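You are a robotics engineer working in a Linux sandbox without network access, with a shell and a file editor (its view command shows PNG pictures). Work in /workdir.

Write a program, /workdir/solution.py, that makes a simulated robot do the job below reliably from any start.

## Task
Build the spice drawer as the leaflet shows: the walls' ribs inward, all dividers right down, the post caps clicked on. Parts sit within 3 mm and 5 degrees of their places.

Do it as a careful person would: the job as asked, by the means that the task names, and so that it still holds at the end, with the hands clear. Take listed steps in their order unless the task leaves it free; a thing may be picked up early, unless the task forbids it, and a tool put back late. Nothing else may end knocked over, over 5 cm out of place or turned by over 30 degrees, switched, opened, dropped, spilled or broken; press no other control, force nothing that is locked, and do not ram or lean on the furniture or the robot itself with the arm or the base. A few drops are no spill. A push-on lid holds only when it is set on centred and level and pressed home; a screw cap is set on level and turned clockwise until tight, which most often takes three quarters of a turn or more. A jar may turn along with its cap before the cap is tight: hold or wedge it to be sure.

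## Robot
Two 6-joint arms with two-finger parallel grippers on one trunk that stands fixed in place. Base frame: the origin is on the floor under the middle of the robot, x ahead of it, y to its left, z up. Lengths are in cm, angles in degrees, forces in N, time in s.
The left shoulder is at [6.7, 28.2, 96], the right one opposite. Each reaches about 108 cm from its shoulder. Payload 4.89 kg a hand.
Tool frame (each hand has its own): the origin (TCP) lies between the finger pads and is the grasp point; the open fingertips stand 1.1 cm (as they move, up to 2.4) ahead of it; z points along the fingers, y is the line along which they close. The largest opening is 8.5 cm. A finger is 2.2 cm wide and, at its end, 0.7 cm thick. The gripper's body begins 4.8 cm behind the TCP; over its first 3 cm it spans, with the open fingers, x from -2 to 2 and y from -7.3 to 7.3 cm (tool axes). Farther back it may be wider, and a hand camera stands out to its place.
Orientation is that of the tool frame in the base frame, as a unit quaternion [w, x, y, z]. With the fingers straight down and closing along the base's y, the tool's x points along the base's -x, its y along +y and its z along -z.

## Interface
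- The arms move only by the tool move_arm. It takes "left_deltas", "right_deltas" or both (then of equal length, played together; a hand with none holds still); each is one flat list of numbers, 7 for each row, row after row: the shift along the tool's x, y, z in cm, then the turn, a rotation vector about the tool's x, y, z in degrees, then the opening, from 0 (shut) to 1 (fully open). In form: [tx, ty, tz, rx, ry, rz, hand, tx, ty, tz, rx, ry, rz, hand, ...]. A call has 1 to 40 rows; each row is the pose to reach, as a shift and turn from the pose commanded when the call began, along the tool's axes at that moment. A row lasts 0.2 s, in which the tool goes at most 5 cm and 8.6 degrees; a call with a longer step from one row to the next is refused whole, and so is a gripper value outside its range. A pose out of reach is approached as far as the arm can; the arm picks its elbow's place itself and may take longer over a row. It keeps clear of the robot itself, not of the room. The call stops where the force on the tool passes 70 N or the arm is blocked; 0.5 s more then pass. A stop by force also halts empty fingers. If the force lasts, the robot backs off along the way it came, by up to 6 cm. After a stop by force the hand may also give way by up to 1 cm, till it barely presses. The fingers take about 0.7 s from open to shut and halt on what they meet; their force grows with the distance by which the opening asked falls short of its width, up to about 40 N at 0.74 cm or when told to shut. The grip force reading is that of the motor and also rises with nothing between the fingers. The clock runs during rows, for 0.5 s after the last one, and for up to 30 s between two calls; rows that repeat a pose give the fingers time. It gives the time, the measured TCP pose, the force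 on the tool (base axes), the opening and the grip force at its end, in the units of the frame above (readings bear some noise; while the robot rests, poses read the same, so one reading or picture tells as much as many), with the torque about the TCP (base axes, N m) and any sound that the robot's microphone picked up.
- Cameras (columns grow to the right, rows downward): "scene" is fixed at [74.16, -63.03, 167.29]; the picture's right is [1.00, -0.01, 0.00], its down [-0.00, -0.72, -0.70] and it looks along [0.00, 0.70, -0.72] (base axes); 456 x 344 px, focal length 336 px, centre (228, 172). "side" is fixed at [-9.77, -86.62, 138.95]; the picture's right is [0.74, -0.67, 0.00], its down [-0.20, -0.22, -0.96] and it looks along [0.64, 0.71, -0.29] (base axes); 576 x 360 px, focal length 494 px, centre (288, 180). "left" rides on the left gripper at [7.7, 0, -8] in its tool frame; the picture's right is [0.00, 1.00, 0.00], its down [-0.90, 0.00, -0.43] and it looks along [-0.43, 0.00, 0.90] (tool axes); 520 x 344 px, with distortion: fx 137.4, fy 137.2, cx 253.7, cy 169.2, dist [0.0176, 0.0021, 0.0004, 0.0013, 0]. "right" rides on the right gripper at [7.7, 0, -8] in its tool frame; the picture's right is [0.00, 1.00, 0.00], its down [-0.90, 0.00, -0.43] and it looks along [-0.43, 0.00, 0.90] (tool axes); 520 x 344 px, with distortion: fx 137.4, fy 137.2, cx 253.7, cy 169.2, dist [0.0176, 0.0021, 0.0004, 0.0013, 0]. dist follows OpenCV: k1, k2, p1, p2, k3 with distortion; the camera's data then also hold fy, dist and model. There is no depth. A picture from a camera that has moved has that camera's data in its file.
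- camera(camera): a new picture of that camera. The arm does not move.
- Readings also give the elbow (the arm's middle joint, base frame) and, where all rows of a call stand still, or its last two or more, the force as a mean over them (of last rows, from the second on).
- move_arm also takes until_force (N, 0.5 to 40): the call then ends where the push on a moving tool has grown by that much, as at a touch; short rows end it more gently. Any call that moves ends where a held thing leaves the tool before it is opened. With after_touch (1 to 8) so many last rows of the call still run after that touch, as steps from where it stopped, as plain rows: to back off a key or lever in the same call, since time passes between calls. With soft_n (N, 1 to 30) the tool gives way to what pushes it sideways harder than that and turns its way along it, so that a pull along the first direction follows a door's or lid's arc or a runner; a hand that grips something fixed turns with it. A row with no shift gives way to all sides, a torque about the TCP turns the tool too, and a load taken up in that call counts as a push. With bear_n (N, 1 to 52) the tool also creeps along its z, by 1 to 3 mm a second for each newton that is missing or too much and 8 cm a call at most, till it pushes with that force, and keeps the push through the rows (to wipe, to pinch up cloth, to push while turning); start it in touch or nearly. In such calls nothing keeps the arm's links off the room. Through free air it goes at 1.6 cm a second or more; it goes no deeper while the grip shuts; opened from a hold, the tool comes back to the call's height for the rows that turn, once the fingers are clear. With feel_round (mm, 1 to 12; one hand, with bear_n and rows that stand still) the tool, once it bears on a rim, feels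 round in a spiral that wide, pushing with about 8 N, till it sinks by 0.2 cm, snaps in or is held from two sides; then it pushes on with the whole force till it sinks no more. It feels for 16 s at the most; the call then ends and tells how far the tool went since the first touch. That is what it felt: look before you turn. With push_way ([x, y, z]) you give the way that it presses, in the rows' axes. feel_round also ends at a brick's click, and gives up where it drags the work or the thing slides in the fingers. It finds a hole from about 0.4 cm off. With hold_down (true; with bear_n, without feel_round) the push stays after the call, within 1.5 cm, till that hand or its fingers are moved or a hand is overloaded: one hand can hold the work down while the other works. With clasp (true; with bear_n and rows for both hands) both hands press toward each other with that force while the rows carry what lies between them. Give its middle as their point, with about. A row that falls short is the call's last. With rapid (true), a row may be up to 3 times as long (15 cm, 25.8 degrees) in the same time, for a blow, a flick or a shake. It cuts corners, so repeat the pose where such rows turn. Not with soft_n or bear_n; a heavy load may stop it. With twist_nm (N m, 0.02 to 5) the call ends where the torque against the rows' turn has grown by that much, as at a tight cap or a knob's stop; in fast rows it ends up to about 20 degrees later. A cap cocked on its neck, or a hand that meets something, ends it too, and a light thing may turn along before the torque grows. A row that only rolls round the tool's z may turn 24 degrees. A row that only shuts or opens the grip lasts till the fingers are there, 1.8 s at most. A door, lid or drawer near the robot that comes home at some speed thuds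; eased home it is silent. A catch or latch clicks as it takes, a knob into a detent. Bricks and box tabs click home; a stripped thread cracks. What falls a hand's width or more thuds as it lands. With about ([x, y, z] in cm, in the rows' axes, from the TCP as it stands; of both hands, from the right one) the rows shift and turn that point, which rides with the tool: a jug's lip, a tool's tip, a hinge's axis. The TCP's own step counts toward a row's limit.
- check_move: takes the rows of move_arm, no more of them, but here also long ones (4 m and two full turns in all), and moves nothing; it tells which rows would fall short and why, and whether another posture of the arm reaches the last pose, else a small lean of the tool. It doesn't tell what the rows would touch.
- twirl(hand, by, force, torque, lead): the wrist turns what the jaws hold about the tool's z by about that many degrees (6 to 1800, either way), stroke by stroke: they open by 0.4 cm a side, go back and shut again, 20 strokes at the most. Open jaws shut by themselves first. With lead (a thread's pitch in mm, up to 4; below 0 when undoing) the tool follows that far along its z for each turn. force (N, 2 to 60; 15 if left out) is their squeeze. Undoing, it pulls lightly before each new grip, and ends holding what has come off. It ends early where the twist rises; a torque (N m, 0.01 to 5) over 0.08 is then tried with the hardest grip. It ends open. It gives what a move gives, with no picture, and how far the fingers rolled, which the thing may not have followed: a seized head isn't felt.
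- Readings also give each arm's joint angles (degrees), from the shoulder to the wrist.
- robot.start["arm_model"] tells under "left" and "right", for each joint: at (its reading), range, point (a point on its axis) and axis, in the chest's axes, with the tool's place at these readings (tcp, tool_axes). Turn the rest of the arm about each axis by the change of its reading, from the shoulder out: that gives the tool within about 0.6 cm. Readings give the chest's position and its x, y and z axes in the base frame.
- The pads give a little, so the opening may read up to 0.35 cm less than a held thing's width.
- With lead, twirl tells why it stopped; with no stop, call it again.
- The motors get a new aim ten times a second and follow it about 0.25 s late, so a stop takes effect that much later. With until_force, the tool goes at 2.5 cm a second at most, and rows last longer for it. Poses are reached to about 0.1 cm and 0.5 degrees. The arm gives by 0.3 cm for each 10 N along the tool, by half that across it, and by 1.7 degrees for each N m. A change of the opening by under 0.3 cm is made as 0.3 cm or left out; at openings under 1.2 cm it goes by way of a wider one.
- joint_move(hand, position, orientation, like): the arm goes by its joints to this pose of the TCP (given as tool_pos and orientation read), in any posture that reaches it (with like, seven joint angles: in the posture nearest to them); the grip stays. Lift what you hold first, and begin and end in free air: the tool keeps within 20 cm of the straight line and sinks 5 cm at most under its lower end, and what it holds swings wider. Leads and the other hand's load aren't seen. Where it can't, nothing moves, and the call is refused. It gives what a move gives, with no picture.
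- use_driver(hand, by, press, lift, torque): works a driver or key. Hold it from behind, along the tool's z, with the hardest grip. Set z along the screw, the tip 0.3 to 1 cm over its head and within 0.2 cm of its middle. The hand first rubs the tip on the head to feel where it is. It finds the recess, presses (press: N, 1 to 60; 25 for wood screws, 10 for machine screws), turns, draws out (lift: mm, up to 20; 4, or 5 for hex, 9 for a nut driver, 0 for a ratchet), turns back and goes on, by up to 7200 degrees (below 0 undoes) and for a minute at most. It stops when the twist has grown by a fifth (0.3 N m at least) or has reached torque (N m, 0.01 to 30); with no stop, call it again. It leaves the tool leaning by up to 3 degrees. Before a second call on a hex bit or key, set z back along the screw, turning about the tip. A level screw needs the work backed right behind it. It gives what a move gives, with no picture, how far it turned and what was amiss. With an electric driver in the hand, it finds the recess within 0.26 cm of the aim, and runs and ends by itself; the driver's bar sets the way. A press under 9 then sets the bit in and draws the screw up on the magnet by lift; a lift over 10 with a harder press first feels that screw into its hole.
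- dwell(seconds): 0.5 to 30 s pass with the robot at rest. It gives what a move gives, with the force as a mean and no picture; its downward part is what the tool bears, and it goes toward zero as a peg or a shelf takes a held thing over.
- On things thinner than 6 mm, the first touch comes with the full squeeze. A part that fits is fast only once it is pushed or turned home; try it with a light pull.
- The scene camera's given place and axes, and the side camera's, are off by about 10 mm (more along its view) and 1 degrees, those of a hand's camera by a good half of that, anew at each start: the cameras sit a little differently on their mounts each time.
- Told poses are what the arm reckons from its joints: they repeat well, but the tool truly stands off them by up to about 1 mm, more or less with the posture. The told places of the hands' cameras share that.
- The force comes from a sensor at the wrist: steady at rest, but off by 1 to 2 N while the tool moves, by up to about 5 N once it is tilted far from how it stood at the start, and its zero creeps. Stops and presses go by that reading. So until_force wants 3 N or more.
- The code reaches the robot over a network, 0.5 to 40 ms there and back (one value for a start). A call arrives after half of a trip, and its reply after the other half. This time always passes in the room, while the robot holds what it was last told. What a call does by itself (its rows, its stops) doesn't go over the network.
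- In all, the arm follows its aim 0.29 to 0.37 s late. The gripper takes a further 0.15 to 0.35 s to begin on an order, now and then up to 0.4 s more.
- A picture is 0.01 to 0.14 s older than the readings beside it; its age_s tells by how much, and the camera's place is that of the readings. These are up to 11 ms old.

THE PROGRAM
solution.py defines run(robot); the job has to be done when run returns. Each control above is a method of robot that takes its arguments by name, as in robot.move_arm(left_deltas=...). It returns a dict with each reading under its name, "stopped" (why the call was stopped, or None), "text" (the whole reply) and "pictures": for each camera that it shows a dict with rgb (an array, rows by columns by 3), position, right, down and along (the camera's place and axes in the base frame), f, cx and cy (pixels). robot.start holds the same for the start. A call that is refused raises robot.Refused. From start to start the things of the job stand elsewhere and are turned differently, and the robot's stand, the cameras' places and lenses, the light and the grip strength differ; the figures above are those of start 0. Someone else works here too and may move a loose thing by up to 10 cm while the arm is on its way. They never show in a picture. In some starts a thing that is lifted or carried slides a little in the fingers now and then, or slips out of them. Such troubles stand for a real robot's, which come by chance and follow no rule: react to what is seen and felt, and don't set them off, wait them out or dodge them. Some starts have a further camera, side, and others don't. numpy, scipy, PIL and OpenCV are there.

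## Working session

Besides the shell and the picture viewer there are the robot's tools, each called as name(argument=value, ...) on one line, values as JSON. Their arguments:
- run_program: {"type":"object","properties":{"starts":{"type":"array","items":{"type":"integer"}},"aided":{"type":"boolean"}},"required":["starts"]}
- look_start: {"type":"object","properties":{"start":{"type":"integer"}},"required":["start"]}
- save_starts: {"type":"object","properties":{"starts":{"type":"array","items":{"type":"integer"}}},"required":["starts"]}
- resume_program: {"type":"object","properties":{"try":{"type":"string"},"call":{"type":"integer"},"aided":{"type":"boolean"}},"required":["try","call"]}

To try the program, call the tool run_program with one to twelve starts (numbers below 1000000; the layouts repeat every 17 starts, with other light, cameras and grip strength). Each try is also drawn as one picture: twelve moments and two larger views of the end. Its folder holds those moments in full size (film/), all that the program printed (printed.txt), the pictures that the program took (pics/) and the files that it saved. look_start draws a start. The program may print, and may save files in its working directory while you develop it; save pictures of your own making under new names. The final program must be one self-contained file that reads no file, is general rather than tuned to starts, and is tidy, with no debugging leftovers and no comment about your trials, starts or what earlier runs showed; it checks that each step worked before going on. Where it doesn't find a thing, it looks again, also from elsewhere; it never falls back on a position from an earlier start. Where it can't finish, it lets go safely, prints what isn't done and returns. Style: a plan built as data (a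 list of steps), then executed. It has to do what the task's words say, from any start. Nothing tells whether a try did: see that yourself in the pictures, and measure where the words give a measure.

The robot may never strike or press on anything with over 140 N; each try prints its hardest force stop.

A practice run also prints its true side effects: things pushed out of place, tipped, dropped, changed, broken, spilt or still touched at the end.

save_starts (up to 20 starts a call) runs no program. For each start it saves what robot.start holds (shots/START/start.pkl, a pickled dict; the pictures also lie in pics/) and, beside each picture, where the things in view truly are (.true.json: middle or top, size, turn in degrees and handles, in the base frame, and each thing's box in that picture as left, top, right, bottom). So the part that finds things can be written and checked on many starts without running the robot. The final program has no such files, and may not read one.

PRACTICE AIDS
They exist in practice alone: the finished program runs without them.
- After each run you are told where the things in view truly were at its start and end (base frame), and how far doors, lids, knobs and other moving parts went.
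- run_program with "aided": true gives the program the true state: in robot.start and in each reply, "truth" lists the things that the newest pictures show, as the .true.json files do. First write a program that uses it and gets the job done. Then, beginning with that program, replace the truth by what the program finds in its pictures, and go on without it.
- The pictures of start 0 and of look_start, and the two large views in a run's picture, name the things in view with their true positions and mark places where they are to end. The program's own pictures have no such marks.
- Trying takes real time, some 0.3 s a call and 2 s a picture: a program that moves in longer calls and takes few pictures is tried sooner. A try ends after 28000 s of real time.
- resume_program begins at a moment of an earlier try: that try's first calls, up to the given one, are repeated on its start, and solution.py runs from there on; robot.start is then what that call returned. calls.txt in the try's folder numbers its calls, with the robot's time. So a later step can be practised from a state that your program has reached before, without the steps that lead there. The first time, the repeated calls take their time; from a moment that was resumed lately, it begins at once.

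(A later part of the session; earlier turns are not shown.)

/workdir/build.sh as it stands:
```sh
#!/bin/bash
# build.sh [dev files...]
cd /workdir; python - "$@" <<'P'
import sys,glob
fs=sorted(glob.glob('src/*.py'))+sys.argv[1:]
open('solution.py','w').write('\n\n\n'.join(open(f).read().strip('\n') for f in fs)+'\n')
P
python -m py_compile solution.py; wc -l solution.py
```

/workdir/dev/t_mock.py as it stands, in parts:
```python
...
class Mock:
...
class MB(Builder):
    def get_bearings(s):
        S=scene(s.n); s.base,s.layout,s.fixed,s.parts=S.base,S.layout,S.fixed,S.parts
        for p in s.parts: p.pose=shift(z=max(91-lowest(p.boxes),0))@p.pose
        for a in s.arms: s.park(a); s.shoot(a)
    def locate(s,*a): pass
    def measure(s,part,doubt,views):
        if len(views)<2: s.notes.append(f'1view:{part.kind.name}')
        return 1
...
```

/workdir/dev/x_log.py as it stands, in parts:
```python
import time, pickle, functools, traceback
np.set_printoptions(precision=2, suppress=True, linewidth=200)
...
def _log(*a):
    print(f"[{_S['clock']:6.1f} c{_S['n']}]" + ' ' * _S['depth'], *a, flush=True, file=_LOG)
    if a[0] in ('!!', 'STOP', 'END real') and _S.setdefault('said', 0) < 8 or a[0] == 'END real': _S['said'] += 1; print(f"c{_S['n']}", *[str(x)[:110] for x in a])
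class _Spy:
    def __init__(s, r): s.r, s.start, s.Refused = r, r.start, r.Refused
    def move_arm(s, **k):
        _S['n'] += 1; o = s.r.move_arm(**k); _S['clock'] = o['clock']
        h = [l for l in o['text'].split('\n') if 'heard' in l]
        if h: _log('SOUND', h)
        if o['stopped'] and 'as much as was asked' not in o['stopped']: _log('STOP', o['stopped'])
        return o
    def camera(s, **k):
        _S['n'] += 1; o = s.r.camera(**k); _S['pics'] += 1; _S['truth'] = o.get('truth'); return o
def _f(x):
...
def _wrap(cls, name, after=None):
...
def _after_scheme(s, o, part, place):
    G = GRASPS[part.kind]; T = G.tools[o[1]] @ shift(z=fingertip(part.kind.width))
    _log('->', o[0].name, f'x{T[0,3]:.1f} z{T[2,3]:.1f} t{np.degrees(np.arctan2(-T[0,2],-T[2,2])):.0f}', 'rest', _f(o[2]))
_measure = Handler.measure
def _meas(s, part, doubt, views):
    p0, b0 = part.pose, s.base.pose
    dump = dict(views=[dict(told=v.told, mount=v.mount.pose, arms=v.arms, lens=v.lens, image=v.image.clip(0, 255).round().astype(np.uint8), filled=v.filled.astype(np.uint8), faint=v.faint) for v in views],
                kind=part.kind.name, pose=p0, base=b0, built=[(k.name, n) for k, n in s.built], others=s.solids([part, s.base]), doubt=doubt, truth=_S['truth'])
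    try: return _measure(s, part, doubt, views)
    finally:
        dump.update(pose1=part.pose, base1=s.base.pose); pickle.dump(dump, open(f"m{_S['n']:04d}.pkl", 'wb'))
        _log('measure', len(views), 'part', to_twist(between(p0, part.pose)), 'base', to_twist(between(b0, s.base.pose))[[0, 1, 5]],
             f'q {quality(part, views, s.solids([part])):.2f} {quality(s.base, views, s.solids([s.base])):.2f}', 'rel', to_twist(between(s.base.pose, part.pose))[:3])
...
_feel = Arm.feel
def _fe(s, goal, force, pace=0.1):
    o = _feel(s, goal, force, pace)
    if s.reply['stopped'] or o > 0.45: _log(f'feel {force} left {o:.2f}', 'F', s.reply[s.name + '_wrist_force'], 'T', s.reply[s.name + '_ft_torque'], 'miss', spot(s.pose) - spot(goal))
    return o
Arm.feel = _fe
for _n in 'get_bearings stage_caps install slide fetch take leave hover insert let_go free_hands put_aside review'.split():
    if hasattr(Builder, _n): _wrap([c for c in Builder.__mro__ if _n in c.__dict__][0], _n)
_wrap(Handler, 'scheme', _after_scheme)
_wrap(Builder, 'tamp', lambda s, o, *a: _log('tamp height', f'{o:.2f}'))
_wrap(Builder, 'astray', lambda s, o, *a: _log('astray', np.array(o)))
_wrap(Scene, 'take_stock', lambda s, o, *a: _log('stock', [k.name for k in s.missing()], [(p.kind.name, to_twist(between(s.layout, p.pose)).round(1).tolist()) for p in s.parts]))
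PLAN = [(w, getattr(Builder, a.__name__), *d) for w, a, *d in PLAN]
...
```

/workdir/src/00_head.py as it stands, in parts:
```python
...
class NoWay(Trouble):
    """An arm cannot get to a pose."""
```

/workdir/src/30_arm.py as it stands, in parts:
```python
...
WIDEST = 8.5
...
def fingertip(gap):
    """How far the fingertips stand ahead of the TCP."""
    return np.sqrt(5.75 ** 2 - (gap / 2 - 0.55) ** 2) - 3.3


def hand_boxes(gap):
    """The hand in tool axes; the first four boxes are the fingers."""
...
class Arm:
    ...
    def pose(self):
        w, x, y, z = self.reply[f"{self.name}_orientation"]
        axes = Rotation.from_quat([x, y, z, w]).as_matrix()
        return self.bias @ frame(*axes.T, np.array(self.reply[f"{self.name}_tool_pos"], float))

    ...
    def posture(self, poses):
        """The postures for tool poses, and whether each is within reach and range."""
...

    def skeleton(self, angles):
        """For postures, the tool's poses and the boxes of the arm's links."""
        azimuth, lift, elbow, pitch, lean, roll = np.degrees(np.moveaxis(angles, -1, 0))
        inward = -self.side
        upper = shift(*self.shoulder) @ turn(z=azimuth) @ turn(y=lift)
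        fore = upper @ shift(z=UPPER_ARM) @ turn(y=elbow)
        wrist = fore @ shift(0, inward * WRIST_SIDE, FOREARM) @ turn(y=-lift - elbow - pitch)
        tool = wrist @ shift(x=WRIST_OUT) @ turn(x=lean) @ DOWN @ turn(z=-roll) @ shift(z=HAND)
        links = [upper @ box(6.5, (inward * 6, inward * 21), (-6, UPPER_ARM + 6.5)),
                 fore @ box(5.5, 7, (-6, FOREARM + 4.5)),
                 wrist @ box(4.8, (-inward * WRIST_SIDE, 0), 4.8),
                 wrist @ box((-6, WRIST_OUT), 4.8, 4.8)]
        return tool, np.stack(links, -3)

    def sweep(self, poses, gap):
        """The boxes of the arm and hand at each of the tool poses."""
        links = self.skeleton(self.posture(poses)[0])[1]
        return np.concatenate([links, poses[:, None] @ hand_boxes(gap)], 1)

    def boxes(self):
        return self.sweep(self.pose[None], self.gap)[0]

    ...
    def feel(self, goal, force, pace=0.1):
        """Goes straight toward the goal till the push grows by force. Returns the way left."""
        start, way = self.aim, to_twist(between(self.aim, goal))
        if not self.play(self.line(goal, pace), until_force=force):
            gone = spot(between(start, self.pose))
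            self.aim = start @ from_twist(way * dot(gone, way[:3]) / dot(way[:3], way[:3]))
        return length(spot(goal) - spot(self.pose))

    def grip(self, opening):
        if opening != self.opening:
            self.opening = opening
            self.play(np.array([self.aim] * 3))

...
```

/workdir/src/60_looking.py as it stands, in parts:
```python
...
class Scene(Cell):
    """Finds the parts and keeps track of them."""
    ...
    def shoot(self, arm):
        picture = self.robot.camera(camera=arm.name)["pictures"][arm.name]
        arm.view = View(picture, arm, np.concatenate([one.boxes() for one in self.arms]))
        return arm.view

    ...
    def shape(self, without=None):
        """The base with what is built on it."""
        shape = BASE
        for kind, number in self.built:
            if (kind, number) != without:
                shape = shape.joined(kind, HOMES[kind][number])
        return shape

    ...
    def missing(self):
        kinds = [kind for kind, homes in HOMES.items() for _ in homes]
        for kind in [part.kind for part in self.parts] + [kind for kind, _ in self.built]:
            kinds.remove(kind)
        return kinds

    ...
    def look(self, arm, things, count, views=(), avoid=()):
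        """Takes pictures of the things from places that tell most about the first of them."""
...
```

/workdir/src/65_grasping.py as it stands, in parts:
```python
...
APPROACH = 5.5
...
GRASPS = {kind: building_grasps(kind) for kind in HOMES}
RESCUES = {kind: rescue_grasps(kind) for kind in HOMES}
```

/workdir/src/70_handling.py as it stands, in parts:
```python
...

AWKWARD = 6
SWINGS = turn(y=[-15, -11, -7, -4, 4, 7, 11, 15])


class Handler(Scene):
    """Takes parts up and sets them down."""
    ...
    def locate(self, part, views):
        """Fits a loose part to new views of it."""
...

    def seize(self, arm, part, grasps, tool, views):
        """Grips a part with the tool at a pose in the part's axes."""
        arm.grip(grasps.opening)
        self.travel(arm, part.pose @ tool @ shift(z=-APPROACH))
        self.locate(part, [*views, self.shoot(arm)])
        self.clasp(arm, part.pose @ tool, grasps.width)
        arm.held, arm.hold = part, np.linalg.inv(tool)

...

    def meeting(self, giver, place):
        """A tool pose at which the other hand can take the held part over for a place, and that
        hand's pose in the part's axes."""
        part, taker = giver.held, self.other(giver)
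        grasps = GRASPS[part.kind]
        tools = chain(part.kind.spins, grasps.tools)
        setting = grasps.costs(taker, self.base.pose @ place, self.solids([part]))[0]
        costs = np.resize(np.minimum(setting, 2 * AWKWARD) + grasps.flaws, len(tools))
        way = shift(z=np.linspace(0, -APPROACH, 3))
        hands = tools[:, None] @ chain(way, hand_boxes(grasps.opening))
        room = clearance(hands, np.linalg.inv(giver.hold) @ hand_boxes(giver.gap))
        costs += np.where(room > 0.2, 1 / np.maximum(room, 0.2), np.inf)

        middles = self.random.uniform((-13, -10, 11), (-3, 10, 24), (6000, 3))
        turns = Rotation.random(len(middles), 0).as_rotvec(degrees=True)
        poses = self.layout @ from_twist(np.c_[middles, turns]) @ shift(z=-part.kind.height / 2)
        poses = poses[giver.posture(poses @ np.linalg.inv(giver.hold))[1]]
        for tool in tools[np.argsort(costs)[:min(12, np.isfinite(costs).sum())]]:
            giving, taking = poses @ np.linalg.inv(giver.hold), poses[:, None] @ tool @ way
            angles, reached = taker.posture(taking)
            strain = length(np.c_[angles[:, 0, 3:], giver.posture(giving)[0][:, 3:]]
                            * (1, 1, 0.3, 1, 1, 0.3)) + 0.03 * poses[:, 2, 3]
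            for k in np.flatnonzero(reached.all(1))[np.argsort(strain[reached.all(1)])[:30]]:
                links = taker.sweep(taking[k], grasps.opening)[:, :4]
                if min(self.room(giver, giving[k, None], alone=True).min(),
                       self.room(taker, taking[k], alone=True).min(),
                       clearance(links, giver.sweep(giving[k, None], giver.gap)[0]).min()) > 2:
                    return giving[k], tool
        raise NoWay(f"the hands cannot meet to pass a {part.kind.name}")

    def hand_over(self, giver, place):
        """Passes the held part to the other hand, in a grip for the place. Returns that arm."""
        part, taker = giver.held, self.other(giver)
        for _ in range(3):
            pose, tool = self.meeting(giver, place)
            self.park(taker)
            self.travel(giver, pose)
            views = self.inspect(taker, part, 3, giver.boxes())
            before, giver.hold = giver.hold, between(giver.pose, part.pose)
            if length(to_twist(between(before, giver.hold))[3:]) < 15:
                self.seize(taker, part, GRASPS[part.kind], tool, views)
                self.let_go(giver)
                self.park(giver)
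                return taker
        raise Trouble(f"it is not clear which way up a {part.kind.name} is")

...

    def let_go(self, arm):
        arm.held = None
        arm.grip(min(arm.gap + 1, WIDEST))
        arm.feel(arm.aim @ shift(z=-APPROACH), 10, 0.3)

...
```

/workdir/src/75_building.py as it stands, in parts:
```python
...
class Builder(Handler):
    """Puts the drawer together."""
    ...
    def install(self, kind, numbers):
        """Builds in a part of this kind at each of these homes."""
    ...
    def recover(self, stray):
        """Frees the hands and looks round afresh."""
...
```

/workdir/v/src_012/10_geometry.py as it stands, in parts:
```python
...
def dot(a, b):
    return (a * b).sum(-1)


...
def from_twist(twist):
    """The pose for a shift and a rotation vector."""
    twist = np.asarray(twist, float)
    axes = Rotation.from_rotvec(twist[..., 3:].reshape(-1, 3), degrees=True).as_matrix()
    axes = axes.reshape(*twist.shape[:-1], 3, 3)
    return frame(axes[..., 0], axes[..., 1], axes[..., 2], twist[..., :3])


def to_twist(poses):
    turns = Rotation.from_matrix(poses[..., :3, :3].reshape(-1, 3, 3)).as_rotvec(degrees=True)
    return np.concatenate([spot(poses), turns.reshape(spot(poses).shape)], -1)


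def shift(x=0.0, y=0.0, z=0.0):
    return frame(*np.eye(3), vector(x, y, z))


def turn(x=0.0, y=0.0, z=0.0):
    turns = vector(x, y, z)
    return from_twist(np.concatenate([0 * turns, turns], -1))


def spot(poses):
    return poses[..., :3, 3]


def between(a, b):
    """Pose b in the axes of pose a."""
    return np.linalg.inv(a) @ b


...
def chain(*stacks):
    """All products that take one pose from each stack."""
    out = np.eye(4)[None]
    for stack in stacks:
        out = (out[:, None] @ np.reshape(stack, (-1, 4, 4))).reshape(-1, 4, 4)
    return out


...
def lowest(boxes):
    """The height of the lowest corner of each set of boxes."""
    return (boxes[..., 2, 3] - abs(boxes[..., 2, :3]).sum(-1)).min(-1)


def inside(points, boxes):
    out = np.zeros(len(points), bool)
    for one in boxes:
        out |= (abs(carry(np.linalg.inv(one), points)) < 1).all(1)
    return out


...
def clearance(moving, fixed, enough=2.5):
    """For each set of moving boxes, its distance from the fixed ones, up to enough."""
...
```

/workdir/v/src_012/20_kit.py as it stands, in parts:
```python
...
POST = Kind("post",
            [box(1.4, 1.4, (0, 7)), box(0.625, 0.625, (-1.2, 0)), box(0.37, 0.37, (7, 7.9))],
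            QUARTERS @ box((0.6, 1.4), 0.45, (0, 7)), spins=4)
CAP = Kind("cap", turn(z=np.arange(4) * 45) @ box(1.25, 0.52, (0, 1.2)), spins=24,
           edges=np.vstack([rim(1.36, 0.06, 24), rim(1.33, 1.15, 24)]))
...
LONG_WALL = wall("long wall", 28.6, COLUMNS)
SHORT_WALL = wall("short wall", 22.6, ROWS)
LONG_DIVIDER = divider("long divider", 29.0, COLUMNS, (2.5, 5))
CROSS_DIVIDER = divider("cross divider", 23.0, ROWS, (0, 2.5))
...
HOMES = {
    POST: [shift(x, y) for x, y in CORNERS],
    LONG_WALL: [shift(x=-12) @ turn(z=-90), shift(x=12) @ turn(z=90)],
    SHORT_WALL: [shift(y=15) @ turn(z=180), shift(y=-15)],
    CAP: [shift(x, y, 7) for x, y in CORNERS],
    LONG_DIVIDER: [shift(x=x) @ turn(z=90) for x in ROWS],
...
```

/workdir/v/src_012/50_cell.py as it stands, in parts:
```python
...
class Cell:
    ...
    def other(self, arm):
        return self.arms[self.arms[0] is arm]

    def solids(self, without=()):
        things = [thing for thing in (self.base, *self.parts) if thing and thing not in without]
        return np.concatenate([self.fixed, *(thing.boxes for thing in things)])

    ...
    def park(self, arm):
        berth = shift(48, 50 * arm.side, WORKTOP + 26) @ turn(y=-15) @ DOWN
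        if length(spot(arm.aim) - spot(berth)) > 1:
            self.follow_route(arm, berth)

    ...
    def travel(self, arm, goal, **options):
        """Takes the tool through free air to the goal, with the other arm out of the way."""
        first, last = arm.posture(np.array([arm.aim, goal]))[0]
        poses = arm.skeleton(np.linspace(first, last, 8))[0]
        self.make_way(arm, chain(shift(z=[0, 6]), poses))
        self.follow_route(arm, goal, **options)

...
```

```bash
cd /workdir; python - <<'E'
def sub(f,a,b,n=1):
    s=open(f).read(); assert s.count(a)>=1,(f,a); open(f,'w').write(s.replace(a,b) if n==0 else s.replace(a,b,n))
f='dev/x_log.py'
sub(f,"_S.setdefault('said', 0) < 8","_S.setdefault('said', 0) < 0")
sub(f,'''    G = GRASPS[part.kind]; T = G.tools[o[1]] @ shift(z=fingertip(part.kind.width))
    _log('->', o[0].name, f'x{T[0,3]:.1f} z{T[2,3]:.1f} t{np.degrees(np.arctan2(-T[0,2],-T[2,2])):.0f}', 'rest', _f(o[2]))''','''    G = o[1]; T = G.tools[o[2]] @ shift(z=fingertip(G.width))
    _log('->', o[0].name, 'set', RESCUES[part.kind].index(G), f'x{T[0,3]:.1f} z{T[2,3]:.1f} t{np.degrees(np.arctan2(-T[0,2],-T[2,2])):.0f}', 'rest', _f(o[3]))''')
sub(f,'''def _meas(s, part, doubt, views):
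    p0, b0 = part.pose, s.base.pose
    dump = dict(views=[dict(told=v.told, mount=v.mount.pose, arms=v.arms, lens=v.lens, image=v.image.clip(0, 255).round().astype(np.uint8), filled=v.filled.astype(np.uint8), faint=v.faint) for v in views],''','''def _vd(views): return [dict(told=v.told, mount=v.mount.pose, arms=v.arms, lens=v.lens, image=v.image.clip(0, 255).round().astype(np.uint8), filled=v.filled.astype(np.uint8), faint=v.faint) for v in views]
def _meas(s, part, doubt, views, *a):
    p0, b0 = part.pose, s.base.pose
    dump = dict(views=_vd(views),''')
sub(f,"try: return _measure(s, part, doubt, views)","try: return _measure(s, part, doubt, views, *a)")
sub(f,"get_bearings stage_caps install slide fetch take leave hover insert let_go free_hands put_aside review","get_bearings stage_caps install slide take leave hover insert let_go free_hands put_aside review hand_over recover tamp")
sub(f,"_wrap(Builder, 'tamp', lambda s, o, *a: _log('tamp height', f'{o:.2f}'))\n","""_wrap(Handler, 'meeting', lambda s, o, *a: _log('meet at', spot(o[0]), o[0][:3, 2], 'tool', spot(o[1]), o[1][:3, 2]))
_wrap(Handler, 'inspect', lambda s, o, arm, part, *a: _log('inspected', to_twist(between(s.layout, part.pose)).round(1), 'up', part.pose[2, :3]))
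_lower = Builder.lower
def _lo(s, arm, tool, height):
    _S['pitch'] = []; o = _lower(s, arm, tool, height); _log('lower', f'{height:.1f}', 'pitch', np.array(_S.pop('pitch')), '->', o and np.array(o)); return o
Builder.lower = _lo
Builder.note = lambda s, kind, n, a, b, c, d: _log('built', kind.name, n, f'{a:.2f} {b:.2f}', np.array(c), np.array(d))
_stock = Scene.take_stock
def _st(s, views):
    dump = dict(views=_vd(views), parts=[(p.kind.name, p.pose) for p in s.parts], base=s.base.pose, layout=s.layout, built=[(k.name, n) for k, n in s.built], truth=_S['truth'],
                sought=s.sought and (s.sought.kind.name, s.sought.pose))
    try: _stock(s, views)
    finally:
        dump.update(parts1=[(p.kind.name, p.pose) for p in s.parts], base1=s.base.pose, missing=[k.name for k in s.missing()])
        pickle.dump(dump, open(f"s{_S['n']:04d}.pkl", 'wb'))
Scene.take_stock = _st
""")
sub(f,"_wrap(Builder, 'astray', lambda s, o, *a: _log('astray', np.array(o)))\n","""_astray = Builder.astray
def _as(s, *a):
    o = _astray(s, *a)
    if sys._getframe(1).f_code.co_name == 'confirm': _log('astray', np.array(o))
    return o
Builder.astray = _as
""")
sub(f,"import time,","import sys, time,")
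sub(f,"    o = _feel(s, goal, force, pace)\n","    o = _feel(s, goal, force, pace)\n    if 'pitch' in _S and s.held: _S['pitch'].append(s.pitch)\n")
sub(f,"[(p.kind.name, to_twist(between(s.layout, p.pose)).round(1).tolist()) for p in s.parts]))","[(p.kind.name, to_twist(between(s.layout, p.pose)).round(1).tolist()) for p in s.parts[::-1]]))")
sub(f,"        _S['n'] += 1; o = s.r.move_arm(**k); _S['clock'] = o['clock']\n","        _S['n'] += 1; o = _move(s.r, k); _S['clock'] = o['clock']\n")
sub(f,"class _Spy:","def _move(r, k): return r.move_arm(**k)\nclass _Spy:")
sub('dev/t_mock.py',"def measure(s,part,doubt,views):","def measure(s,part,doubt,views,*a):")
E
cat > dev/x_drop.py <<'E'
_DROP = dict(rng=None, left=None, arm=None, done=set())
_P = {CAP: 0.35, POST: 0.3}
_take0 = Handler.take
def _take(s, arm, part, *a):
    _take0(s, arm, part, *a)
    if _DROP['rng'] is None: _DROP['rng'] = np.random.default_rng(int(abs(s.layout[:2, 3]).sum() * 1e5) % 99991)
    rng = _DROP['rng']; key = (part.kind.name, len(s.built))
    if key not in _DROP['done'] and rng.random() < _P.get(part.kind, 0.4):
        _DROP['done'].add(key); _DROP.update(left=rng.uniform(0.15, 1), arm=arm)
Handler.take = _take
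def _move(r, k):
    arm = _DROP['arm']; name = arm and arm.name + '_deltas'
    if name in k and _DROP['left'] is not None and len(k[name]) > 35:
        rows = np.reshape(k[name], (-1, 7)); at = int(_DROP['left'] * len(rows)); _DROP['left'] = None
        if arm.held:
            rows = np.vstack([rows, rows[-1:]])[:at + 3][:40]; rows[at:, 6] = min((arm.gap + 0.9) / 8.5, 1)
            o = dict(r.move_arm(**{name: rows.ravel().tolist()})); o['stopped'] = 'DROP: the held thing left the tool'
            return o
    return r.move_arm(**k)
_attempt = Builder.attempt
def _att(s, action, *details):
    stuck, n = 0, 0
    while True:
        mark = (len(s.built), len(_DROP['done']))
        try:
            if n: s.recover(stray=stuck > 0)
            return action(s, *details)
        except Trouble:
            n += 1; stuck = stuck + 1 if mark == (len(s.built), len(_DROP['done'])) else 0
            if stuck > 1: raise
Builder.attempt = _att
E
export OMP_NUM_THREADS=1 OPENBLAS_NUM_THREADS=1; ./build.sh dev/x_log.py dev/x_drop.py; timeout 550 python dev/t_mock.py 7
```

```text
1821 solution.py
7 robot 1059 cpu 72 route 9 {0: 121, 30: 52, -30: 2, 100: 1} []
```

```bash
cd /workdir; export OMP_NUM_THREADS=1 OPENBLAS_NUM_THREADS=1; cat > dev/t_mock2.py <<'E'
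import sys; args=sys.argv[1:]; sys.argv=sys.argv[:1]
exec(open('/workdir/dev/t_mock.py').read())
class MC(MB):
    def inspect(s,arm,part,count=2,avoid=()):
        v=s.look(arm,[part],count,avoid=avoid)
        if len(v)<count: s.notes.append(f'{len(v)}/{count} views')
        return v
    def meeting(s,g,place):
        t=time.time(); o=super().meeting(g,place); P=o[0]@g.hold
        s.notes.append(f"meet {g.name} {spot(between(s.layout,P))} z1 {o[0][:3,2]} z2 {(P@o[1])[:3,2]} tool {spot(o[1])} {time.time()-t:.1f}s"); return o
def case(n,kind,tip,seed):
    B=MC(Mock(n)); B.n=n; B.random=rng=np.random.default_rng(seed); B.notes=[]; B.counts={}; B.rt=0; t=time.time(); B.get_bearings()
    for k,homes in HOMES.items():
        if k is kind: break
        B.built+=[(k,i) for i in range(len(homes))]; B.parts=[p for p in B.parts if p.kind is not k]
    B.base.kind=B.shape()
    if kind not in (POST,): B.base.pose=B.layout@shift(x=-3.5 if kind is not SHORT_WALL else -min(10,B.layout[0,3]-71.5))
    B.parts=[p for p in B.parts if p.kind is not CAP or kind is CAP]
    part=[p for p in B.parts if p.kind is kind][0]; B.parts=[p for p in B.parts if p.kind is not kind or p is part or kind is not CAP]
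    for _ in range(5000):
        x,y=rng.uniform((-15,-40),(12,40)); P=B.layout@shift(x,y)@turn(z=rng.uniform(0,360))@tip@shift(z=-kind.height/2)
        P=shift(z=91+1.6*inside(spot(shift(z=-.5)@B.layout@shift(x,y))[None],B.base.boxes[:1])[0]-lowest(P@kind.solids))@P
        if clearance((shift(z=2)@P@kind.solids)[None],B.solids([part]))[0]>1.5 and clearance((P@kind.solids)[None],B.solids([part]))[0]>-.05: break
    else: return print('no room')
    part.pose=P; B.parts=[p for p in B.parts if p.kind is not kind or p is part]
    try: B.install(kind,[0])
    except Trouble as e: B.notes.append(f'FAIL {e} {[f.name for f in traceback.extract_tb(e.__traceback__)][1:]}')
    print(n,kind.name,np.round([x,y]),'robot',round(B.robot.t),'cpu',round(time.time()-t),B.notes,flush=True)
for seed in map(int,args):
    n=[7,2,1,12][seed%4]
    case(n,CAP,turn(y=180),seed); case(n,CAP,turn(y=90),seed); case(n,LONG_WALL,turn(x=90),seed); case(n,SHORT_WALL,turn(x=-90),seed); case(n,LONG_DIVIDER,turn(x=90),seed); case(n,CROSS_DIVIDER,turn(x=90),seed)
E
(timeout 500 python dev/t_mock2.py 0 2 > v/o1.txt 2>&1 &  timeout 500 python dev/t_mock2.py 1 3 > v/o2.txt 2>&1; wait); cut -c1-420 v/o1.txt v/o2.txt
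```

```text
7 cap [-7. -6.] robot 82 cpu 3 ['meet right [-8.63 -0.65 21.43] z1 [0.38 0.92 0.05] z2 [-0.26 -0.94 -0.22] tool [-0.25  0.14  2.86] 0.2s']
7 cap [-7. -6.] robot 72 cpu 3 ['meet right [-8.6  -9.1  12.43] z1 [ 0.02  0.85 -0.52] z2 [-0.36 -0.65 -0.67] tool [0.   0.82 2.88] 0.2s']
7 long wall [-7. -6.] robot 103 cpu 4 ['meet left [-10.87   9.85  11.53] z1 [-0.38 -0.75 -0.54] z2 [ 0.34  0.43 -0.84] tool [ 5.82 -0.    6.55] 0.1s']
7 short wall [11. -3.] robot 38 cpu 1 ['meet left [-9.9   2.66 10.01] z1 [ 0.14 -0.85 -0.5 ] z2 [-0.25  0.76 -0.6 ] tool [ 4.21 -0.    6.18] 0.1s', "FAIL the right arm has no free way ['install', 'fetch', 'hand_over', 'seize', 'travel', 'follow_route']"]
7 long divider [-14.  40.] robot 84 cpu 5 ['meet left [-7.09 -7.12 12.27] z1 [-0.34 -0.54 -0.77] z2 [ 0.35  0.69 -0.64] tool [3.9  0.   4.33] 0.1s']
7 cross divider [-6. 31.] robot 103 cpu 4 ['meet left [-11.48   7.34   9.5 ] z1 [-0.47 -0.63 -0.62] z2 [ 0.17  0.62 -0.77] tool [3.58 0.   4.45] 0.1s']
1 cap [-10. -36.] robot 76 cpu 3 ['meet right [-5.62  3.08 16.24] z1 [-0.33  0.91 -0.25] z2 [ 0.46 -0.88 -0.14] tool [-0.28 -0.49  2.93] 0.2s']
1 cap [-10. -36.] robot 73 cpu 3 ['meet right [-10.33  -8.27  11.26] z1 [ 0.63  0.44 -0.65] z2 [-0.26 -0.83 -0.49] tool [0.   0.82 2.88] 0.2s']
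1 long wall [-6.  2.] robot 91 cpu 3 ['meet right [-2.35 -1.95  8.89] z1 [-0.33  0.57 -0.75] z2 [ 0.68 -0.41 -0.61] tool [-5.82  0.    6.55] 0.1s']
1 short wall [-13.   8.] robot 92 cpu 3 ['meet right [-5.32  0.82  9.76] z1 [ 0.15  0.81 -0.57] z2 [ 0.07 -0.59 -0.81] tool [3.91 0.   6.34] 0.1s']
1 long divider [-13.  39.] robot 87 cpu 5 ['meet left [-8.52  1.98 10.74] z1 [ 0.57 -0.62 -0.54] z2 [-0.4   0.36 -0.84] tool [-5.82  0.    4.54] 0.1s']
1 cross divider [-7. 34.] robot 88 cpu 4 ['meet left [-9.21 -0.46 10.63] z1 [ 0.57 -0.48 -0.67] z2 [-0.35  0.59 -0.72] tool [-3.58  0.    4.45] 0.1s']
2 cap [-7. -1.] robot 73 cpu 4 ['meet left [-12.87  -6.46  14.23] z1 [ 0.75 -0.56 -0.34] z2 [-0.64  0.69 -0.35] tool [0.9  0.24 2.81] 0.1s']
2 cap [-10. -19.] robot 81 cpu 4 ['meet right [-10.62   8.52  11.3 ] z1 [ 0.69  0.28 -0.67] z2 [-0.33 -0.7  -0.63] tool [-0.   -0.14  2.79] 0.3s']
2 long wall [ 7. -7.] robot 53 cpu 4 ['meet right [-5.33 -4.28  9.44] z1 [-0.58  0.28 -0.76] z2 [ 0.66 -0.4  -0.64] tool [-0.    0.    6.55] 0.1s', "FAIL the right arm has no free way ['install', 'fetch', 'hand_over', 'park', 'follow_route']"]
2 short wall [-1.  1.] robot 85 cpu 3 ['meet left [-5.02  5.06 12.24] z1 [ 0.07 -0.69 -0.72] z2 [-0.18  0.77 -0.61] tool [ 3.91 -0.    6.34] 0.1s']
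2 long divider [-15.  38.] robot 88 cpu 4 ['meet left [-11.76  -0.98   9.66] z1 [-0.38 -0.7  -0.61] z2 [ 0.03  0.65 -0.76] tool [5.82 0.   4.54] 0.1s']
2 cross divider [-7. 37.] robot 53 cpu 7 ['meet left [-5.53  6.8  10.34] z1 [-0.56 -0.46 -0.69] z2 [ 0.34  0.64 -0.69] tool [3.58 0.   4.45] 0.3s', "FAIL the left arm has no free way ['install', 'fetch', 'hand_over', 'park', 'follow_route']"]
12 cap [-3.  7.] robot 78 cpu 2 ['meet right [-12.12   7.57  16.31] z1 [ 0.36  0.92 -0.15] z2 [-0.13 -0.95 -0.3 ] tool [0.   0.29 2.86] 0.2s']
12 cap [-12.  -9.] robot 78 cpu 3 ['meet right [-10.23 -10.13  14.23] z1 [-0.39  0.6  -0.69] z2 [ 0.32 -0.62 -0.72] tool [ 0.04 -0.14  2.79] 0.3s']
12 long wall [2. 9.] robot 52 cpu 4 ['meet left [-9.97 -6.45 10.69] z1 [-0.56 -0.46 -0.69] z2 [ 0.53  0.44 -0.72] tool [ 5.82 -0.    6.55] 0.1s', "FAIL the left arm has no free way ['install', 'fetch', 'hand_over', 'park', 'follow_route']"]
12 short wall [10.  5.] robot 4 cpu 0 ["FAIL no hand can take a short wall from where it lies ['install', 'fetch', 'scheme']"]
12 long divider [-14.  39.] robot 50 cpu 8 ['meet left [-12.78   8.57  10.79] z1 [-0.62 -0.55 -0.56] z2 [ 0.33  0.46 -0.82] tool [-4.21  0.    4.17] 0.1s', "FAIL the left arm has no free way ['install', 'fetch', 'hand_over', 'park', 'follow_route']"]
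12 cross divider [-6. 30.] robot 93 cpu 5 ['meet left [-7.75 -0.27 12.27] z1 [-0.34 -0.54 -0.77] z2 [ 0.35  0.69 -0.64] tool [3.9  0.   5.43] 0.1s']
```

```bash
cd /workdir; export OMP_NUM_THREADS=1 OPENBLAS_NUM_THREADS=1; python - <<'E'
def sub(f,a,b,n=1):
    s=open(f).read(); assert s.count(a)>=1,(f,a); open(f,'w').write(s.replace(a,b) if n==0 else s.replace(a,b,n))
f='src/70_handling.py'
s=open(f).read()
a=s.index('    def meeting(self'); b=s.index('    def hand_over(self')
s=s[:a]+'''    def meeting(self, giver, place):
        """A tool pose at which the other hand can take the held part over for a place, and that
        hand's pose in the part's axes."""
        part, taker = giver.held, self.other(giver)
        grasps, giving = GRASPS[part.kind], np.linalg.inv(giver.hold)
        tools, way = chain(part.kind.spins, grasps.tools), shift(z=np.linspace(0, -PARTED, 4))
        setting = grasps.costs(taker, self.base.pose @ place, self.solids([part]))[0]
        room = clearance(tools[:, None] @ chain(way, hand_boxes(grasps.opening)),
                         chain(giving, way, hand_boxes(giver.gap)))
        costs = np.resize(np.minimum(setting, 2 * AWKWARD) + grasps.flaws, len(tools))
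        costs += np.where(room > 0.2, 2 / np.maximum(room, 0.2), np.inf)

        middles = self.random.uniform((-13, -10, 12), (-3, 10, 24), (6000, 3))
        turns = Rotation.random(len(middles), 0).as_rotvec(degrees=True)
        poses = self.layout @ from_twist(np.c_[middles, turns]) @ shift(z=-part.kind.height / 2)
        poses = poses[np.isfinite(giver.strain(poses[:, None] @ giving @ way).max(1))]
        for tool in tools[np.argsort(costs)[:min(12, np.isfinite(costs).sum())]]:
            out, into = poses[:, None] @ giving @ way, poses[:, None] @ tool @ way
            strain = (giver.strain(out) + taker.strain(into)).max(1) + 0.05 * poses[:, 2, 3]
            for k in np.argsort(strain)[:min(30, np.isfinite(strain).sum())]:
                apart = clearance(taker.sweep(into[k], WIDEST)[:, :4],
                                  np.concatenate(giver.sweep(out[k], WIDEST)), 5)
                if min(*self.room(giver, out[k], alone=True), *self.room(taker, into[k], alone=True),
                       *(apart - 2)) > 2:
                    return out[k, 0], tool
        raise NoWay(f"the hands cannot meet to pass a {part.kind.name}")

'''+s[b:]
open(f,'w').write(s)
sub(f,'AWKWARD = 6\n','AWKWARD = 6\nPARTED = 11\n')
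sub(f,'''    def seize(self, arm, part, grasps, tool, views):
        """Grips a part with the tool at a pose in the part's axes."""
        arm.grip(grasps.opening)
        self.travel(arm, part.pose @ tool @ shift(z=-APPROACH))
        self.locate(part, [*views, self.shoot(arm)])
''','''    def seize(self, arm, part, grasps, tool, views):
        """Grips a part with the tool at a pose in the part's axes."""
        arm.grip(grasps.opening)
        self.travel(arm, part.pose @ tool @ shift(z=-(PARTED if self.other(arm).held else APPROACH)))
        self.locate(part, [*views, self.shoot(arm)])
''')
sub(f,'''                self.let_go(giver)
                self.park(giver)
''','''                self.let_go(giver, PARTED)
                self.park(giver)
''')
sub(f,'''    def let_go(self, arm):
        arm.held = None
        arm.grip(min(arm.gap + 1, WIDEST))
        arm.feel(arm.aim @ shift(z=-APPROACH), 10, 0.3)''','''    def let_go(self, arm, back=APPROACH):
        arm.held = None
        arm.grip(min(arm.gap + 1, WIDEST))
        arm.feel(arm.aim @ shift(z=-back), 10, 0.3)''')
sub('src/30_arm.py','''    def skeleton(self, angles):''','''    def strain(self, poses):
        """How far the wrist is bent for tool poses; infinite where the arm cannot get."""
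        angles, reached = self.posture(poses)
        return np.where(reached, dot(angles[..., 3:] ** 2, (1, 1.5, 0.2)), np.inf)

    def skeleton(self, angles):''')
E
(timeout 560 python dev/t_mock2.py 0 2 4 6 > v/o1.txt 2>&1 &  timeout 560 python dev/t_mock2.py 1 3 5 7 > v/o2.txt 2>&1; wait); cat v/o1.txt v/o2.txt | grep -c .; grep -h -E "FAIL|views|Error" v/o1.txt v/o2.txt | cut -c1-420
```

```text
48
7 cap [-5. 38.] robot 18 cpu 2 ["FAIL the hands cannot meet to pass a cap ['install', 'fetch', 'hand_over', 'meeting', 'meeting']"]
12 short wall [10.  5.] robot 4 cpu 0 ["FAIL no hand can take a short wall from where it lies ['install', 'fetch', 'scheme']"]
```

```bash
cd /workdir; export OMP_NUM_THREADS=1 OPENBLAS_NUM_THREADS=1; grep -B1 -A1 "cannot meet" v/o1.txt | cut -c1-200; sed -i 's/for tool in tools\[np.argsort(costs)\[:min(12, np.isfinite(costs).sum())\]\]:/for tool in tools[np.argsort(costs)[:min(60, np.isfinite(costs).sum())]]:/' src/70_handling.py; timeout 500 python dev/t_mock2.py 4 | cut -c1-250; ./build.sh dev/x_log.py dev/x_drop.py
```

```text
1 cross divider [-7. 34.] robot 92 cpu 4 ['meet left [-13.37   4.8   11.63] z1 [ 0.6  -0.67 -0.43] z2 [-0.33  0.28 -0.9 ] tool [-8.73  0.    4.54] 0.1s']
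7 cap [-5. 38.] robot 18 cpu 2 ["FAIL the hands cannot meet to pass a cap ['install', 'fetch', 'hand_over', 'meeting', 'meeting']"]
7 cap [-5. 38.] robot 116 cpu 5 ['meet left [-9.54 -7.88 13.72] z1 [ 0.86 -0.34 -0.37] z2 [-0.27  0.74 -0.62] tool [0.   0.   2.69] 0.2s']
7 cap [-5. 38.] robot 119 cpu 5 ['meet left [-12.7   -0.34  14.34] z1 [-0.46 -0.87 -0.19] z2 [ 0.71  0.7  -0.09] tool [-0.15  0.54  2.93] 0.2s']
7 cap [-5. 38.] robot 116 cpu 5 ['meet left [-9.54 -7.88 13.72] z1 [ 0.86 -0.34 -0.37] z2 [-0.27  0.74 -0.62] tool [0.   0.   2.69] 0.2s']
7 long wall [-2. -1.] robot 85 cpu 3 ['meet left [-9.99 12.22 16.58] z1 [-0.21 -0.42 -0.88] z2 [ 0.5   0.73 -0.47] tool [ 6.16 -0.    6.52] 0.1s']
7 short wall [11. -5.] robot 88 cpu 4 ['meet left [-7.89  3.14 10.09] z1 [-0.44 -0.7  -0.56] z2 [ 0.66  0.39 -0.65] tool [ 9.4  -0.    7.55] 0.2s']
7 long divider [-11.  39.] robot 84 cpu 4 ['meet left [-8.98 -5.34 12.68] z1 [-0.04 -0.41 -0.91] z2 [ 0.04  0.91 -0.41] tool [6.49 0.   4.45] 0.2s']
7 cross divider [-5. 37.] robot 90 cpu 4 ['meet left [-13.64  -7.81  11.24] z1 [ 0.55 -0.47 -0.69] z2 [-0.46  0.52 -0.72] tool [-9.07  0.    4.52] 0.1s']
1824 solution.py
```

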